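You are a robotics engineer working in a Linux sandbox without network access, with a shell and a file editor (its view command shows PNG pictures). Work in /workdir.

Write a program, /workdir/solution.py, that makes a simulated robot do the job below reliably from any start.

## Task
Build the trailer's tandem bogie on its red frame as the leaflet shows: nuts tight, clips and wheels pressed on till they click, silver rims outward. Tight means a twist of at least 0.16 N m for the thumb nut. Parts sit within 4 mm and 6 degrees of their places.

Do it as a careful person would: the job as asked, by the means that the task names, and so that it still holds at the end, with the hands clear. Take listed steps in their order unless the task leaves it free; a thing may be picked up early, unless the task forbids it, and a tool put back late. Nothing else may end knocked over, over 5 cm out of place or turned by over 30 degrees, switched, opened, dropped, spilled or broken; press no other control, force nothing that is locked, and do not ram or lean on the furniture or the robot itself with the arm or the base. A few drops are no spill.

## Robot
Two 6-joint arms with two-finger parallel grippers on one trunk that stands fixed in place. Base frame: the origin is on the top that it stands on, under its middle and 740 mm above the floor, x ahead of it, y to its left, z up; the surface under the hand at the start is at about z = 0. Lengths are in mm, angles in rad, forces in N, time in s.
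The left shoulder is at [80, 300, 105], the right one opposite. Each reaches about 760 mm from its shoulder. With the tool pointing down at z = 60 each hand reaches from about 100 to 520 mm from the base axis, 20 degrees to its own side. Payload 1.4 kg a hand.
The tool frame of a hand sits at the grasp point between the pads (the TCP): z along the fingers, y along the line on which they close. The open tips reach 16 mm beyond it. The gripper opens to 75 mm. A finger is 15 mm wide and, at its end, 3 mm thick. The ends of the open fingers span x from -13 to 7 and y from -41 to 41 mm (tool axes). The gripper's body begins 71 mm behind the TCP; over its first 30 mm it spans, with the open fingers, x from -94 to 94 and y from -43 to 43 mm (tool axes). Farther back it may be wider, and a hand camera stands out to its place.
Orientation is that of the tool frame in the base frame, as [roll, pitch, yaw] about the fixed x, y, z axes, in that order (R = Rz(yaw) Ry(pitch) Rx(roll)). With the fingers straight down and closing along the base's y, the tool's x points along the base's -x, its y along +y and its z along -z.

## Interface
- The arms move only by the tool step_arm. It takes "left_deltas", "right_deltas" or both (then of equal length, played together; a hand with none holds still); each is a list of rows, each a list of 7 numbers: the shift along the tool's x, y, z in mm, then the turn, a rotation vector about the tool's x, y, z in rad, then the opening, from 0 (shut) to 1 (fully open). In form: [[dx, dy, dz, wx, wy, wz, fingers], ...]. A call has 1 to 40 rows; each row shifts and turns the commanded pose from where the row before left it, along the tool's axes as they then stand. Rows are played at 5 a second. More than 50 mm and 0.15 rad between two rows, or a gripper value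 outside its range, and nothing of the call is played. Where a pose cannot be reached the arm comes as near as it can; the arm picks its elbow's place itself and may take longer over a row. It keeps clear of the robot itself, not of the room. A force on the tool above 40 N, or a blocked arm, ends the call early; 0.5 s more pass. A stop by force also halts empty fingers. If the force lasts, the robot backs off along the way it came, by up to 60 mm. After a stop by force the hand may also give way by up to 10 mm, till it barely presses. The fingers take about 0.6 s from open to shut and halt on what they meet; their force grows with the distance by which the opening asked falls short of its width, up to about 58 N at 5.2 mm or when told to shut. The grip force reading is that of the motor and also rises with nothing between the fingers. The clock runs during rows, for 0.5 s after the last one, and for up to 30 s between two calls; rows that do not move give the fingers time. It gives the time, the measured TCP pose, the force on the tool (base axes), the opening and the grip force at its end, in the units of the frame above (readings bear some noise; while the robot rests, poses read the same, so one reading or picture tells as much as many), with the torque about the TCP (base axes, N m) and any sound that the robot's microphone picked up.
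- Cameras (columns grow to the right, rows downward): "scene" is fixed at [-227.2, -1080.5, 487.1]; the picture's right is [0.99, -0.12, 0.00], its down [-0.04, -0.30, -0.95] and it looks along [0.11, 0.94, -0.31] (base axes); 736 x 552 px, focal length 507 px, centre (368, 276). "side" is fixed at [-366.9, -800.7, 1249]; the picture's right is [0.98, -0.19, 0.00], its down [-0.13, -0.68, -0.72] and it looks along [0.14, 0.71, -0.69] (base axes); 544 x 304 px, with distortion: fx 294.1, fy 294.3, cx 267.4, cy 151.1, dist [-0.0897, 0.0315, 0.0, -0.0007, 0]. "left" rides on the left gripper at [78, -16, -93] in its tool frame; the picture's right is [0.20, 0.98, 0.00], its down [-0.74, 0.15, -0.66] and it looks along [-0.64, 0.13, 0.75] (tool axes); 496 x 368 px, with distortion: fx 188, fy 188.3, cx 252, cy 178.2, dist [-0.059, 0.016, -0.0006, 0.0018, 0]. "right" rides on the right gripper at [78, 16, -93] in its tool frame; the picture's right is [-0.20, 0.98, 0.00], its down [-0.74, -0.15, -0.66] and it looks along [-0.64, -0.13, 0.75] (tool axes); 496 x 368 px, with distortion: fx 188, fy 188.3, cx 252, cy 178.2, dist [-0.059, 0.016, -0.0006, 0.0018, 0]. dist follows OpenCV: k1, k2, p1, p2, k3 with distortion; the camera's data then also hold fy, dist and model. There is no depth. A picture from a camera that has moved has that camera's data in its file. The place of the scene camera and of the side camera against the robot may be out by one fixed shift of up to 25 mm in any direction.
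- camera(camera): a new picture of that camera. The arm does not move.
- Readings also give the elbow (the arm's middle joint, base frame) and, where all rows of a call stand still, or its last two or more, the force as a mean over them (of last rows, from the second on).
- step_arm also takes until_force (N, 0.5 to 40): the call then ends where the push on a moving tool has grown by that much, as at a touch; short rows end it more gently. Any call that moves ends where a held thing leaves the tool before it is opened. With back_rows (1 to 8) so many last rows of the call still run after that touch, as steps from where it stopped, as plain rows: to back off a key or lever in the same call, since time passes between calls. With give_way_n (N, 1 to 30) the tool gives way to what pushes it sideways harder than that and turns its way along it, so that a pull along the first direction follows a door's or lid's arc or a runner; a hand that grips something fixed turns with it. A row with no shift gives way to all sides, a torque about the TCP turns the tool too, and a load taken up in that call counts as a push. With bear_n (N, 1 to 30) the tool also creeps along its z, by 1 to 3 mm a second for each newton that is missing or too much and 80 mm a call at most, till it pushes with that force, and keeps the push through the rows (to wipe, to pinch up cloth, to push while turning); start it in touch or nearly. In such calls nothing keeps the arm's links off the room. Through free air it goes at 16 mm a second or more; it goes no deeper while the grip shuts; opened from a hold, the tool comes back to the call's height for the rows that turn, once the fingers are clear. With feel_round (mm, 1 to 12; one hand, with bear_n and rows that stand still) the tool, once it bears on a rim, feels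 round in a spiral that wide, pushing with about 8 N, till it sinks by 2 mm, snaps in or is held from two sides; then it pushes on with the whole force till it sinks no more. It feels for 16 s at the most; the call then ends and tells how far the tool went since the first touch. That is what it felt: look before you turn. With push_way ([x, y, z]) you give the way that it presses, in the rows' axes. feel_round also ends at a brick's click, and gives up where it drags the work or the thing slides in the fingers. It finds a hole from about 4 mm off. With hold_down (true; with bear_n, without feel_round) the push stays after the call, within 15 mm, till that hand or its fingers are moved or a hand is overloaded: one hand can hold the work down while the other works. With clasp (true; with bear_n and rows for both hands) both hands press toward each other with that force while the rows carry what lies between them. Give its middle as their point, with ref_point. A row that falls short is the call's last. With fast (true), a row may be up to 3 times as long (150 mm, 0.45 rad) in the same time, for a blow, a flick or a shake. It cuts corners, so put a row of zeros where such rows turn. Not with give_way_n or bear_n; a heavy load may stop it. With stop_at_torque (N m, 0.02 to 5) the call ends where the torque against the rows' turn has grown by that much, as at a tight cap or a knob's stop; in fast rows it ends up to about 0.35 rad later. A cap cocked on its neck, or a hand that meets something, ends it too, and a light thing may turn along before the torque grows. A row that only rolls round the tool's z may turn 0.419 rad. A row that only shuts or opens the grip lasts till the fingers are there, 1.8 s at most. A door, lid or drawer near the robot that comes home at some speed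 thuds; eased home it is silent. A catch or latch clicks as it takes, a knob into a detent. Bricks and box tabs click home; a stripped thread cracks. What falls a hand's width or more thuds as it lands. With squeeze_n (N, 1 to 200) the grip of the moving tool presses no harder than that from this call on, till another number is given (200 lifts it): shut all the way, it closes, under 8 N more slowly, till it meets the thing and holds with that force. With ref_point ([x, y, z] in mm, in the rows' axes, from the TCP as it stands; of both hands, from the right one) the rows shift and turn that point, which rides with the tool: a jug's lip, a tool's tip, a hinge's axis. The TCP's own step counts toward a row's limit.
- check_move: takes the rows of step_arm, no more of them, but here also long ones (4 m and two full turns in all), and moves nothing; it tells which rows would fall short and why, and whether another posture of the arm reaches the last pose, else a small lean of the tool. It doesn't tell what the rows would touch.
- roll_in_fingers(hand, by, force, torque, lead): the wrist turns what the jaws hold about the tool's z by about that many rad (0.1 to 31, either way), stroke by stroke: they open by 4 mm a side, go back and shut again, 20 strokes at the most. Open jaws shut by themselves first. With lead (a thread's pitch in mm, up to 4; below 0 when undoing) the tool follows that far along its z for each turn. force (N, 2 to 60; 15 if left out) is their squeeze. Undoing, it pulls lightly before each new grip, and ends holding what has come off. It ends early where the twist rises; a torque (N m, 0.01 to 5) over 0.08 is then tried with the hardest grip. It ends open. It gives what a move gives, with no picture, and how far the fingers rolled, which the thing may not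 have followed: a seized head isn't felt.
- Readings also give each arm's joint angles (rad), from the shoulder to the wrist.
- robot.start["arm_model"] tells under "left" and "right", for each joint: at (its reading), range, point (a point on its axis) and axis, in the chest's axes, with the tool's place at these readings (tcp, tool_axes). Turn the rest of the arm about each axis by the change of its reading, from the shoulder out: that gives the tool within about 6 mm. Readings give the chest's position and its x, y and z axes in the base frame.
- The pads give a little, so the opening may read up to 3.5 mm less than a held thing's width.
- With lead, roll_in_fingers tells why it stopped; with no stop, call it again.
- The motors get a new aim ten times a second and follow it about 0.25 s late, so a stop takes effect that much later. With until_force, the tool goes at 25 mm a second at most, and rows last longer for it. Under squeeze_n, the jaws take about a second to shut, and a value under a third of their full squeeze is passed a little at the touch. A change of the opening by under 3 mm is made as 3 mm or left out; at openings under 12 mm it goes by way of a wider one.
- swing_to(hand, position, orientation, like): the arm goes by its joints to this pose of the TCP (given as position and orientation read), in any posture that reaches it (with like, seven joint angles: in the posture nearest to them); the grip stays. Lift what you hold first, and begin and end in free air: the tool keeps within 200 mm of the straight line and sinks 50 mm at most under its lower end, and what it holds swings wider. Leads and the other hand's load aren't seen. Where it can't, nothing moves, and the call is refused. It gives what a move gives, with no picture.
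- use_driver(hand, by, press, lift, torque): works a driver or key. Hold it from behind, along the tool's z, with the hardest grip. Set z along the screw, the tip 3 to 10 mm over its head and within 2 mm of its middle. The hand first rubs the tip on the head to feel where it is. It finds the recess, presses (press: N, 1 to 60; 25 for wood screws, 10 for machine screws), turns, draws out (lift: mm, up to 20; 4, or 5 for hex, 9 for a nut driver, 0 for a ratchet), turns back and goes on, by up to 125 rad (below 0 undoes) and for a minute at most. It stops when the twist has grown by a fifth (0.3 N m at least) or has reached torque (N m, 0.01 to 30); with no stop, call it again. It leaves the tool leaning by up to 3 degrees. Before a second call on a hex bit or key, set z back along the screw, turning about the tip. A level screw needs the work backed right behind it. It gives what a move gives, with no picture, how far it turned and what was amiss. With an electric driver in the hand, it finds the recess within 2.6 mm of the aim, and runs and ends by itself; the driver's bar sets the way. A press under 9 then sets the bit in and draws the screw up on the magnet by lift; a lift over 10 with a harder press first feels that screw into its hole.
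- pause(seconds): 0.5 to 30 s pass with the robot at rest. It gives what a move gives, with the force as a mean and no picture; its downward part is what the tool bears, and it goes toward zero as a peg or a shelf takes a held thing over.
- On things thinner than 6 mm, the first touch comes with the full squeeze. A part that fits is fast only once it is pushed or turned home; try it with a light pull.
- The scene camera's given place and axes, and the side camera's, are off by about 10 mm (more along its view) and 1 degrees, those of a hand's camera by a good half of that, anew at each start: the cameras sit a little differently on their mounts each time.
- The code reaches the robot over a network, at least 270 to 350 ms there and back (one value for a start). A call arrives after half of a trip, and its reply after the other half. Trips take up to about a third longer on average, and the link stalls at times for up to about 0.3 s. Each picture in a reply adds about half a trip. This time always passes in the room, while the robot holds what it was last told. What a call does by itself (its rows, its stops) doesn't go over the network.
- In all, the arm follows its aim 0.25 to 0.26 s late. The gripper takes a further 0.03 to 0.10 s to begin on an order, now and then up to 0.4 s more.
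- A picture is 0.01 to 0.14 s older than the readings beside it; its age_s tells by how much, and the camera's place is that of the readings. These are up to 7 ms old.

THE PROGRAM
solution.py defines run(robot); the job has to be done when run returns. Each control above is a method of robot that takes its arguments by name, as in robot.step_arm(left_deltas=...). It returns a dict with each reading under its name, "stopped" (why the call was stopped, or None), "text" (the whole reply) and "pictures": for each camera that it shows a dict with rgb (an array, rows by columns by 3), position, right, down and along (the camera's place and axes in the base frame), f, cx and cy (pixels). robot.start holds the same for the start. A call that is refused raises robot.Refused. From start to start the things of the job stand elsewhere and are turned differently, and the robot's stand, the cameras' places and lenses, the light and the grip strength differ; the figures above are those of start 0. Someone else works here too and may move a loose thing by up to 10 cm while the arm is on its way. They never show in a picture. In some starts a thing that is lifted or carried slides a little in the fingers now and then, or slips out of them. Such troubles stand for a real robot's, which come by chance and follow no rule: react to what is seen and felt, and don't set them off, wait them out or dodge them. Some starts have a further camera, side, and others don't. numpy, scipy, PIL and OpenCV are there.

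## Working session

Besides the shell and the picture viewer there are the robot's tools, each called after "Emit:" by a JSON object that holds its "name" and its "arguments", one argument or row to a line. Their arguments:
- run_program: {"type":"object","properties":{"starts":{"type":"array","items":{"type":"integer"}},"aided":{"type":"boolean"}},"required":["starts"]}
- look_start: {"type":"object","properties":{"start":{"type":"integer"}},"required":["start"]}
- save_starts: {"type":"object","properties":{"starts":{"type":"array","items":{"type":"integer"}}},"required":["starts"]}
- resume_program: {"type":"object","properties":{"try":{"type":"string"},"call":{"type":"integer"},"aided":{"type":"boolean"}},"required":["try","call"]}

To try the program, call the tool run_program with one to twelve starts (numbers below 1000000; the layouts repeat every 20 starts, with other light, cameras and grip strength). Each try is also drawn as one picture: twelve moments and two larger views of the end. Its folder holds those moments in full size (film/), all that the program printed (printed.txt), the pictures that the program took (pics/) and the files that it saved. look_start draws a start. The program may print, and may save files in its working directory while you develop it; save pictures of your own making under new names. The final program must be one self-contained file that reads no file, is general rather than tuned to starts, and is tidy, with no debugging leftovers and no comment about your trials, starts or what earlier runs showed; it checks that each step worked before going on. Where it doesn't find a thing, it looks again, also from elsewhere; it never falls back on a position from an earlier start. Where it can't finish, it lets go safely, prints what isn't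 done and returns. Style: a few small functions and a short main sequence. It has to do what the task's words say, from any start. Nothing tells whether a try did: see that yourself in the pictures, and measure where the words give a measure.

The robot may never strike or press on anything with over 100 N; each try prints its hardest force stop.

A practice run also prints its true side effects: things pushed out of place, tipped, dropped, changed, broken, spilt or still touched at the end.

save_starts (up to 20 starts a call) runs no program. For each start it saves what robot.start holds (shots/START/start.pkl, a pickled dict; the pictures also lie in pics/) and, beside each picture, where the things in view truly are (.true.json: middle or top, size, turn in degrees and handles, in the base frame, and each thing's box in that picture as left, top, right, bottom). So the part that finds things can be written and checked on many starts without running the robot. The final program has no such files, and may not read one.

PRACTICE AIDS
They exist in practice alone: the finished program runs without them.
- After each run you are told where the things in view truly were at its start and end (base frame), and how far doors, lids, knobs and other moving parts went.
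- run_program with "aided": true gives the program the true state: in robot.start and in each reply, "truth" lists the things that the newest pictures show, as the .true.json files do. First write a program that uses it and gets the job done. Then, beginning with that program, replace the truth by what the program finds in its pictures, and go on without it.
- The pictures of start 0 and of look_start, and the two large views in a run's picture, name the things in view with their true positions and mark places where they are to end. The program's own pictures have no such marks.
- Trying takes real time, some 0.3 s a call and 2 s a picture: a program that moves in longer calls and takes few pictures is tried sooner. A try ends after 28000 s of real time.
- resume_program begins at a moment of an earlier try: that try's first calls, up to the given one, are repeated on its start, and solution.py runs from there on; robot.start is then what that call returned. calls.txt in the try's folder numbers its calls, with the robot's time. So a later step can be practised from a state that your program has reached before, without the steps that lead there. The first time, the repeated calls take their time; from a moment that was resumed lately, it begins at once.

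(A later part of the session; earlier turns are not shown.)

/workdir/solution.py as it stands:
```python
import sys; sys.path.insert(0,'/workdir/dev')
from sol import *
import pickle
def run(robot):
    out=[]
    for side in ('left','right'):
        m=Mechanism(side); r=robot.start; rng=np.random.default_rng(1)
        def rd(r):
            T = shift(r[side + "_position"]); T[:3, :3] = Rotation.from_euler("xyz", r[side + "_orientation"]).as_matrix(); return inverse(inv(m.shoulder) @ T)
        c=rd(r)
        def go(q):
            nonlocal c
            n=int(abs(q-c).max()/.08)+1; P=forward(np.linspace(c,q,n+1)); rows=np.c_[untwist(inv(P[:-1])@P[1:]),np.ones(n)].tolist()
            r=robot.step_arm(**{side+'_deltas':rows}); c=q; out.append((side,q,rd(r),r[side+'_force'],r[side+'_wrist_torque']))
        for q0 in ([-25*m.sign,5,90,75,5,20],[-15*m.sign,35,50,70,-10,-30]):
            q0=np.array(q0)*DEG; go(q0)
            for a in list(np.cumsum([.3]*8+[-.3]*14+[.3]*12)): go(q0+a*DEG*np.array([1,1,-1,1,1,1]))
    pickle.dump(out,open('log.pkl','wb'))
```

Emit:
{"name": "run_program", "arguments": {
  "starts": [0,5,11],
  "aided": true
}}

```text
start 0: the program ran to its end; ended at 157 s after 140 calls; force stops 0; side effects: none; picture: runs/027_start0/film.png
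truly, at the start (base frame, mm): bogie frame middle [296.0, -6.0, 35.0], turned -89.0 degrees; leaf spring middle [484.0, 436.0, 11.0], turned 146.0 degrees; clamp washer middle [536.0, 302.0, 4.0], turned 71.0 degrees; leaf spring middle [263.0, 142.0, 11.0], turned 58.0 degrees; clamp washer middle [412.0, 546.0, 4.0], turned 48.0 degrees; axle middle [236.0, -311.0, 16.0], turned -2.0 degrees; axle middle [444.0, -175.0, 23.0], turned -95.0 degrees; thumb nut middle [477.0, 40.0, 6.0], turned -29.0 degrees; thumb nut middle [482.0, -54.0, 6.0], turned 23.0 degrees; trailer wheel middle [243.0, 324.0, 50.0], turned -96.0 degrees; trailer wheel middle [259.0, -117.0, 50.0], turned -105.0 degrees; trailer wheel middle [237.0, 267.0, 50.0], turned -96.0 degrees; trailer wheel middle [244.0, -173.0, 50.0], turned -105.0 degrees; axle clip middle [316.0, 315.0, 7.0], turned -34.0 degrees; axle clip middle [223.0, 420.0, 7.0], turned -148.0 degrees; axle clip middle [598.0, 330.0, 7.0], turned 138.0 degrees
truly, at the end (base frame, mm): bogie frame middle [296.0, -6.0, 35.0], turned -89.0 degrees; leaf spring middle [484.0, 436.0, 11.0], turned 146.0 degrees; clamp washer middle [536.0, 302.0, 4.0], turned 71.0 degrees; leaf spring middle [263.0, 142.0, 11.0], turned 58.0 degrees; clamp washer middle [412.0, 546.0, 4.0], turned 48.0 degrees; axle middle [236.0, -311.0, 16.0], turned -2.0 degrees; axle middle [444.0, -175.0, 23.0], turned -95.0 degrees; thumb nut middle [477.0, 40.0, 6.0], turned -29.0 degrees; thumb nut middle [482.0, -54.0, 6.0], turned 23.0 degrees; trailer wheel middle [243.0, 324.0, 50.0], turned -96.0 degrees; trailer wheel middle [259.0, -117.0, 50.0], turned -105.0 degrees; trailer wheel middle [237.0, 267.0, 50.0], turned -96.0 degrees; trailer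 wheel middle [244.0, -173.0, 50.0], turned -105.0 degrees; axle clip middle [316.0, 315.0, 7.0], turned -34.0 degrees; axle clip middle [223.0, 420.0, 7.0], turned -148.0 degrees; axle clip middle [598.0, 330.0, 7.0], turned 138.0 degrees

start 5: the program ran to its end; ended at 152 s after 140 calls; force stops 0; side effects: none; picture: runs/027_start5/film.png
truly, at the start (base frame, mm): bogie frame middle [401.0, 66.0, 35.0], turned -82.0 degrees; leaf spring middle [404.0, 571.0, 11.0], turned -178.0 degrees; leaf spring middle [253.0, 555.0, 7.0], turned 174.0 degrees; axle middle [508.0, -227.0, 16.0], turned -174.0 degrees; axle middle [308.0, -56.0, 16.0], turned 170.0 degrees; thumb nut middle [425.0, 180.0, 6.0], turned 129.0 degrees; thumb nut middle [141.0, 218.0, 6.0], turned 106.0 degrees; trailer wheel middle [318.0, 289.0, 50.0], turned -95.0 degrees; trailer wheel middle [278.0, -145.0, 50.0], turned -121.0 degrees; trailer wheel middle [313.0, 231.0, 50.0], turned -95.0 degrees; trailer wheel middle [249.0, -195.0, 50.0], turned -121.0 degrees; axle clip middle [367.0, 422.0, 7.0], turned -153.0 degrees; axle clip middle [406.0, 257.0, 7.0], turned 47.0 degrees; peg board middle [480.0, 295.0, 8.0], turned -90.0 degrees; wheel cradle middle [315.0, 260.0, 11.0], turned -95.0 degrees; model fire extinguisher middle [290.0, -335.0, 22.0], turned -90.0 degrees
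truly, at the end (base frame, mm): bogie frame middle [401.0, 66.0, 35.0], turned -82.0 degrees; leaf spring middle [404.0, 571.0, 11.0], turned -178.0 degrees; clamp washer middle [581.0, 464.0, 4.0], turned -99.0 degrees; leaf spring middle [253.0, 555.0, 7.0], turned 174.0 degrees; clamp washer middle [519.0, 197.0, 4.0], turned -149.0 degrees; axle middle [508.0, -227.0, 16.0], turned -174.0 degrees; axle middle [308.0, -56.0, 16.0], turned 170.0 degrees; thumb nut middle [425.0, 180.0, 6.0], turned 129.0 degrees; thumb nut middle [141.0, 218.0, 6.0], turned 106.0 degrees; trailer wheel middle [318.0, 289.0, 50.0], turned -95.0 degrees; trailer wheel middle [278.0, -145.0, 50.0], turned -121.0 degrees; trailer wheel middle [313.0, 231.0, 50.0], turned -95.0 degrees; trailer wheel middle [249.0, -195.0, 50.0], turned -121.0 degrees; axle clip middle [367.0, 422.0, 7.0], turned -153.0 degrees; axle clip middle [406.0, 257.0, 7.0], turned 47.0 degrees; axle rest middle [475.0, -145.0, 13.0], turned -90.0 degrees

start 11: the program ran to its end; ended at 151 s after 140 calls; force stops 0; side effects: none; picture: runs/027_start11/film.png
truly, at the start (base frame, mm): bogie frame middle [462.0, 13.0, 35.0], turned -176.0 degrees; leaf spring middle [507.0, 404.0, 11.0], turned -149.0 degrees; clamp washer middle [488.0, 319.0, 14.0], turned 158.0 degrees; leaf spring middle [410.0, 313.0, 7.0], turned 28.0 degrees; axle middle [251.0, -30.0, 16.0], turned 59.0 degrees; axle middle [571.0, -269.0, 16.0], turned -81.0 degrees; thumb nut middle [349.0, 389.0, 6.0], turned -108.0 degrees; thumb nut middle [356.0, 212.0, 6.0], turned 12.0 degrees; trailer wheel middle [235.0, 216.0, 50.0], turned -90.0 degrees; trailer wheel middle [209.0, -157.0, 50.0],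 turned -102.0 degrees; trailer wheel middle [236.0, 158.0, 50.0], turned -90.0 degrees; trailer wheel middle [198.0, -213.0, 50.0], turned -102.0 degrees; axle clip middle [301.0, 496.0, 7.0], turned -175.0 degrees; axle clip middle [367.0, 143.0, 7.0], turned 167.0 degrees; axle clip middle [627.0, 355.0, 7.0], turned -51.0 degrees; peg board middle [480.0, 245.0, 8.0], turned -90.0 degrees
truly, at the end (base frame, mm): bogie frame middle [462.0, 13.0, 35.0], turned -176.0 degrees; leaf spring middle [507.0, 404.0, 11.0], turned -149.0 degrees; clamp washer middle [488.0, 319.0, 14.0], turned 158.0 degrees; leaf spring middle [410.0, 313.0, 7.0], turned 28.0 degrees; axle middle [251.0, -30.0, 16.0], turned 59.0 degrees; axle middle [571.0, -269.0, 16.0], turned -81.0 degrees; thumb nut middle [349.0, 389.0, 6.0], turned -108.0 degrees; thumb nut middle [356.0, 212.0, 6.0], turned 12.0 degrees; trailer wheel middle [235.0, 216.0, 50.0], turned -90.0 degrees; trailer wheel middle [209.0, -157.0, 50.0], turned -102.0 degrees; trailer wheel middle [236.0, 158.0, 50.0], turned -90.0 degrees; trailer wheel middle [198.0, -213.0, 50.0], turned -102.0 degrees; axle clip middle [301.0, 496.0, 7.0], turned -175.0 degrees; axle clip middle [367.0, 143.0, 7.0], turned 167.0 degrees; axle clip middle [627.0, 355.0, 7.0], turned -51.0 degrees; axle rest middle [475.0, -195.0, 13.0], turned -90.0 degrees
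```

```bash
cd /workdir; ls src dev runs | head -100; wc -l src/*.py
```

```text
dev:
V24.pkl
X0.pkl
__pycache__
base.py
build.py
cal0.pkl
cal11.pkl
cal14.pkl
cal15.pkl
cal18.pkl
cal2.pkl
cal5.pkl
cal6.pkl
cal8.pkl
calfit.py
cam.py
crop.py
det.py
e1.py
fin.pkl
fits.pkl
fr0.pkl
geo.py
hx.py
kin.py
lab.py
lay.png
layouts.py
show.py
sol.py
t.py
t2.py
v.png
v2.png
vis.py
xarm.py
xlib.py

runs:
002_start0
003_start0
004_start0
004_start7
005_start0
006_start0
007_start0
007_start11
007_start14
007_start15
007_start18
007_start2
007_start5
007_start6
007_start8
008_start0
009_start0
010_start0
011_start0
012_start0
013_start0
014_start0
015_start0
016_start0
017_start0
018_start0
019_start0
020_start0
021_start0
022_start0
023_start0
024_start0
025_start0
026_start0
027_start0
027_start11
027_start5

src:
a_geometry.py
b_shapes.py
c_vision.py
d_calibration.py
e_finding.py
  115 src/a_geometry.py
  166 src/b_shapes.py
  206 src/c_vision.py
  119 src/d_calibration.py
  122 src/e_finding.py
  728 total
```

```bash
cd /workdir; cat src/a_geometry.py src/b_shapes.py; cat dev/build.py
```

```text
"""Builds the trailer's tandem bogie: springs, washers, thumb nuts, axles, clips, wheels.

Both hand cameras survey the table and calibrate the arms on the red frame. Every part is
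found by fitting its shape to pictures, gripped in a way that both its pick and its seat allow
(by way of a free spot on the table if need be), put on, and checked in a picture.
Lengths are in mm, angles in rad; a pose is a 4 x 4 matrix, and most functions take stacks.
"""
import itertools
from functools import cache

import cv2
import numpy as np
from scipy.optimize import least_squares
from scipy.spatial import ConvexHull
from scipy.spatial.transform import Rotation

RNG = np.random.default_rng(0)
DEG = np.pi / 180
X, Y, Z = np.eye(3)


# ---------------------------------------------------------------- poses and kinematics

def shift(p):
    p = np.asarray(p, float)
    T = np.zeros(p.shape[:-1] + (4, 4)) + np.eye(4)
    T[..., :3, 3] = p
    return T


def twist(x):
    """The pose of a shift and a rotation vector, given as six numbers."""
    x = np.asarray(x, float)
    T = shift(x[..., :3])
    T[..., :3, :3] = Rotation.from_rotvec(x[..., 3:].reshape(-1, 3)).as_matrix().reshape(x.shape[:-1] + (3, 3))
    return T


def untwist(T):
    w = Rotation.from_matrix(T[..., :3, :3].reshape(-1, 3, 3)).as_rotvec()
    return np.concatenate([T[..., :3, 3], w.reshape(T.shape[:-2] + (3,))], -1)


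def turn(axis, angle):
    """The turn about X, Y or Z."""
    k = int(np.argmax(axis))
    i, j = (k + 1) % 3, (k + 2) % 3
    T = np.zeros(np.shape(angle) + (4, 4)) + np.eye(4)
    T[..., i, i] = T[..., j, j] = np.cos(angle)
    T[..., j, i] = np.sin(angle)
    T[..., i, j] = -T[..., j, i]
    return T


def inv(T):
    out = np.zeros(T.shape) + np.eye(4)
    out[..., :3, :3] = T[..., :3, :3].swapaxes(-1, -2)
    out[..., :3, 3:] = -out[..., :3, :3] @ T[..., :3, 3:]
    return out


def apply(T, points):
    return np.asarray(points, T.dtype) @ T[..., :3, :3].swapaxes(-1, -2) + T[..., None, :3, 3]


def place(T):
    return T[..., :3, 3]


def length(v):
    return np.linalg.norm(v, axis=-1)


def unit(v):
    return v / (length(v)[..., None] + 1e-12)


JOINT_AXES = Z, Y, Y, Y, X, Z
LINKS = shift([[0, 0, 0], [20, 0, 0], [0, 0, 264], [-60, 0, 245], [0, 0, 74], [0, 0, 0]])
TOOL = shift([44, 0, 166.3])
LOWER = np.array([-2.5, -1.536, .035, -1.536, -1.536, -2.059])
UPPER = np.array([2.5, 2.059, 3.054, 1.536, 1.536, 2.059])


def chain(q):
    """The poses of the six joints and of the tool, from the shoulder."""
    poses = [np.eye(4)]
    for k, axis in enumerate(JOINT_AXES):
        poses.append(poses[-1] @ LINKS[k] @ turn(axis, q[..., k]))
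    return poses[1:] + [poses[-1] @ TOOL]


def forward(q):
    return chain(q)[-1]


def inverse(T):
    """The joint angles for a tool pose given from the shoulder; NaN where it is too far."""
    wrist = place(T @ inv(TOOL))
    pan = np.arctan2(wrist[..., 1], wrist[..., 0])
    M = turn(Z, -pan) @ T
    roll, pitch = -np.arcsin(np.clip(M[..., 1, 2], -1, 1)), np.arctan2(M[..., 0, 2], M[..., 2, 2]) % (2 * np.pi)
    M = turn(X, -roll) @ turn(Y, -pitch) @ M
    out, up = length(wrist[..., :2]) - 20 - 74 * np.sin(pitch), wrist[..., 2] - 74 * np.cos(pitch)
    upper, fore = 264, np.hypot(60, 245)
    cosine = (out ** 2 + up ** 2 - upper ** 2 - fore ** 2) / (2 * upper * fore)
    bend = np.arccos(np.where(abs(cosine) < 1, cosine, np.nan))
    lift = np.arctan2(out, up) - np.arctan2(fore * np.sin(bend), upper + fore * np.cos(bend))
    elbow = bend + np.arctan2(60, 245)
    return np.stack([pan, lift, elbow, pitch - lift - elbow, roll, np.arctan2(M[..., 1, 0], M[..., 0, 0])], -1)


def leeway(q):
    """How far the joints are from their nearest limit; negative where out of reach."""
    return np.nan_to_num(np.minimum(q - LOWER, UPPER - q).min(-1), nan=-1)
# ---------------------------------------------------------------- shapes

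RED, DARK, GREY, LIGHT, BRASS, ORANGE, TABLE, ANY = range(8)


def box(x, y, z):
    return np.array(list(itertools.product(x, y, z)), float)


def lathe(*rings, sides=32):
    """The corners of a round body about z, from its (radius, z) rings."""
    a = np.arange(sides) * 2 * np.pi / sides
    return np.concatenate([np.c_[r * np.cos(a), r * np.sin(a), 0 * a + z] for r, z in rings])


class Shape:
    """A body of convex (corners, paint) solids, with points along its edges and on its faces."""

    def __init__(self, *solids):
        self.hulls = [ConvexHull(corners) for corners, _ in solids]
        self.paints = np.array([paint for _, paint in solids])
        planes = [np.unique(hull.equations.round(5), axis=0) for hull in self.hulls]
        self.planes = np.array([np.resize(p, (max(map(len, planes)), 4)) for p in planes], np.float32)
        self.corners = np.concatenate([hull.points for hull in self.hulls])
        self.radius = length(self.corners).max()
        self.grain = np.sqrt(sum(hull.area for hull in self.hulls) / 500)
        self.edges = self.edge_points(np.clip(self.radius / 25, 1.5, 3))

    def outside(self, points, owner):
        """Which points of the owners' surfaces are neither buried in another solid nor a mere seam."""
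        gap = (self.planes[..., :3] @ points.T.astype(np.float32) + self.planes[..., 3:]).max(1)
        gap[owner, np.arange(len(owner))] = 1
        return (gap > np.where(self.paints[:, None] == self.paints[owner], .02, -.02)).all(0)

    def edge_points(self, step):
        """Rows of: point, direction times length, the normals of the two faces, paint."""
        rows = []
        for k, hull in enumerate(self.hulls):
            for f, j in np.argwhere(hull.neighbors > np.arange(len(hull.neighbors))[:, None]):
                first, second = hull.equations[[f, hull.neighbors[f, j]], :3]
                if first @ second < .9999:
                    a, b = hull.points[np.delete(hull.simplices[f], j)]
                    n = max(1, round(length(b - a) / step))
                    rows += [[*(a + (b - a) * (i + .5) / n), *(b - a) / n, *first, *second, k] for i in range(n)]
        rows = np.array(rows)
        rows = rows[self.outside(rows[:, :3], rows[:, 12].astype(int))]
        rows[:, 12] = self.paints[rows[:, 12].astype(int)]
        return rows

    @cache
    def skin(self, count=9000):
        """Points spread over the faces, and their paints."""
        triangles = np.concatenate([hull.points[hull.simplices] for hull in self.hulls])
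        owner = np.repeat(np.arange(len(self.hulls)), [len(hull.simplices) for hull in self.hulls])
        area = np.cumsum(length(np.cross(triangles[:, 1] - triangles[:, 0], triangles[:, 2] - triangles[:, 0])))
        k = np.arange(count) + .5
        which = np.searchsorted(area, k / count * area[-1])
        a, b = np.sqrt(k * .7548777 % 1), k * .5698403 % 1
        points = (np.c_[1 - a, a * (1 - b), a * b][..., None] * triangles[which]).sum(1)
        keep = self.outside(points, owner[which])
        return points[keep], self.paints[owner[which][keep]]

    def hides(self, eye, points, slack=.15):
        """Which points the body hides from the eye."""
        gap = self.planes[..., :3] @ points.T.astype(np.float32) + self.planes[..., 3:] + np.float32(slack)
        slope = self.planes[..., :3] @ (eye - points).T.astype(np.float32)
        entering = slope < -1e-4
        t = -gap / np.where(entering, slope, np.maximum(slope, 1e-4))
        return (np.where(entering, t, 0).max(1).clip(0) < np.where(entering, 1, t).min(1)).any(0)


def frame_shape():
    solids = [(box((-55, 55), (-125, 125), (0, 8)), GREY)]
    solids += [(box((-34, 34), (y - 5.9, y + 5.9), (8, 23.5)), RED) for y in (-105.5, 0, 105.5)]
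    for x in (-34, 34):
        solids += [(box((x - 4.9, x + 4.9), (-115, 115), (8, 25.8)), RED),
                   (np.r_[box((x - 10, x + 10), (-34, 34), [25.8]), box((x - 10, x + 10), (-20, 20), [40])], RED),
                   (lathe((3, 40), (3, 69.2), sides=16) + x * X, ANY)]
        solids += [(box((x + 8 * s, x + 10 * s), (-20, 20), (40, 46.2)), RED) for s in (-1, 1)]
    return Shape(*solids)


def spring_shape():
    leaves = (27.5, -11, -7), (37, -7, -4), (48, -4, -1), (64, -1, 1)
    solids = [(box((-7, 7), (-y, y), z), DARK) for y, *z in leaves] + [(lathe((3.6, .9), (3.6, 1.05), sides=16), DARK)]
    for s in (-1, 1):
        solids.append((box((-7.3, 7.3), (24 * s, 27.5 * s), (-11, 1.3)), LIGHT))
        solids += [(np.r_[box((-7, 7), (5.75 * e, 8.25 * e), (1, 9)), box((-7, 7), (7.2 * e, 8.25 * e), [11.4])]
                    + 52.4 * s * Y, LIGHT) for e in (-1, 1)]
    return Shape(*solids)


def ring_shape(radius, half, hole, side, face):
    solids = [(lathe((radius, .05 - half), (radius, half - .05)), side)]
    for s in (-1, 1):
        solids += [(lathe((radius, s * (half - .1)), (radius, s * half)), face),
                   (lathe((hole, s * (half - .1)), (hole, s * (half + .3)), sides=16), DARK)]
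    return Shape(*solids)


def axle_shape():
    solids = [(box((-4.8, 4.8), (-4.8, 4.8), (-43, 43)), DARK)]
    for s in (-1, 1):
        solids += [(lathe((7, 43 * s), (16, 46 * s), (16, 59 * s)), LIGHT),
                   (lathe((3, 59 * s), (3, 86 * s), sides=12), GREY)]
    return Shape(*solids)


def clip_shape():
    legs = [(box((-7, 7), (9 * s, 12 * s), (-7.5, 4.5)), ORANGE) for s in (-1, 1)]
    return Shape((box((-7, 7), (-12, 12), (4.5, 7.5)), ORANGE), *legs)


def wheel_shape():
    return Shape((lathe((34, -13), (39.6, -12.3), (43, -9), (43, 9), (39.6, 12.3), (34, 13), sides=40), DARK),
                 (lathe((21, 12), (21, 13.3)), GREY))


@cache
def hand_shape(opening):
    """The fingers in the tool frame, with the edges that stand free of the gripper's body."""
    rings = (16, 7, -4.4, 0, 2.8), (-11, 7.1, -28.5, .8, 7.5), (-56, 7, -68, 3.75, 26.5)
    rings = [box(x, (opening / 2 + inner, opening / 2 + outer), [z]) for z, *x, inner, outer in rings]
    shape = Shape(*[(np.r_[a, b] * [1, s, 1], DARK) for a, b in zip(rings, rings[1:]) for s in (-1, 1)])
    shape.edges = shape.edges[shape.edges[:, 2] > -42]
    return shape


class Kind:
    """One sort of part, about its own middle.

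    A grip is (point between the pads, closing axis, width); the hand may come from any side of that axis.
    "play" is how far the hand may stay above its planned height, in picking and in letting go."""

    def __init__(self, name, shape, paint, grips, seats, rests, flips=(), turns=1, play=(3, 3)):
        self.name, self.shape, self.paint, self.seats, self.play = name, shape, paint, np.array(seats), play
        self.round = turns > 2
        self.rests = np.array(rests)
        self.symmetries = np.concatenate([turn(Z, np.arange(turns) * 2 * np.pi / turns) @ F for F in (SAME, *flips)])
        self.widths = np.array([width for *_, width in grips for _ in (1, -1)])
        around = turn(Y, np.arange(APPROACHES) * 2 * np.pi / APPROACHES) @ shift(-PAD)
        self.grips = np.array([shift(point) @ ONTO[np.argmax(axis)] @ side @ around
                               for point, axis, _ in grips for side in (SAME, turn(Z, np.pi))])


SAME, FLIP, ON_X, ON_Y = np.eye(4), turn(X, np.pi), turn(Y, -np.pi / 2), turn(X, np.pi / 2)
ONTO = turn(Z, np.pi / 2), SAME, ON_Y
PAD = np.array([1, 0, 12])
APPROACHES = 36
RAILS, AXLES, AXLE_HEIGHT = (-34, 34), (-52.4, 52.4), 57

FRAME = frame_shape()
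SPRING = Kind("leaf spring", spring_shape(), DARK, [((0, 0, -6), X, 14)] + [((0, y, 7), Y, 16.5) for y in AXLES],
              [shift([x, 0, 51]) for x in RAILS], (SAME, ON_X, FLIP), turns=2, play=(5, 8))
WASHER = Kind("washer", ring_shape(9, 4, 3.5, ANY, LIGHT), LIGHT, [((0, 0, 0), Y, 18)],
              [shift([x, 0, 56]) for x in RAILS], (SAME, ON_Y), [FLIP], 24)
NUT = Kind("thumb nut", ring_shape(12.5, 5.4, 3.3, BRASS, BRASS), BRASS, [((0, 0, 0), Y, 25)],
           [shift([x, 0, 65.5]) for x in RAILS], (SAME, ON_Y), [FLIP], 24, play=(4, 0))
AXLE = Kind("axle", axle_shape(), DARK, [((0, 0, 0), X, 10)],
            [shift([0, y, AXLE_HEIGHT]) @ turn(Z, np.pi / 2) @ ON_Y for y in AXLES], [ON_Y], [FLIP], 4, play=(4, 4))
CLIP = Kind("clip", clip_shape(), ORANGE, [((0, 0, 1), Y, 24), ((0, 0, 1), X, 14)],
            [shift([x, y, 60]) for x in RAILS for y in AXLES], (SAME, ON_X, ON_Y, FLIP), turns=2, play=(4, 1))
WHEEL = Kind("wheel", wheel_shape(), DARK, [((0, 25, 0), Z, 26)],
             [shift([72 * s, y, AXLE_HEIGHT]) @ turn(Z, s * np.pi / 2) @ ON_Y for s in (-1, 1) for y in AXLES],
             (ON_Y, SAME), turns=36, play=(4, 0))
KINDS = SPRING, WASHER, NUT, AXLE, CLIP, WHEEL
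import glob,sys
parts=[open(f).read().strip('\n') for f in sorted(glob.glob('/workdir/src/*.py'))]
txt='\n\n\n'.join(parts)+'\n'
open('/workdir/dev/sol.py','w').write(txt)
if 'final' in sys.argv: open('/workdir/solution.py','w').write(txt)
```

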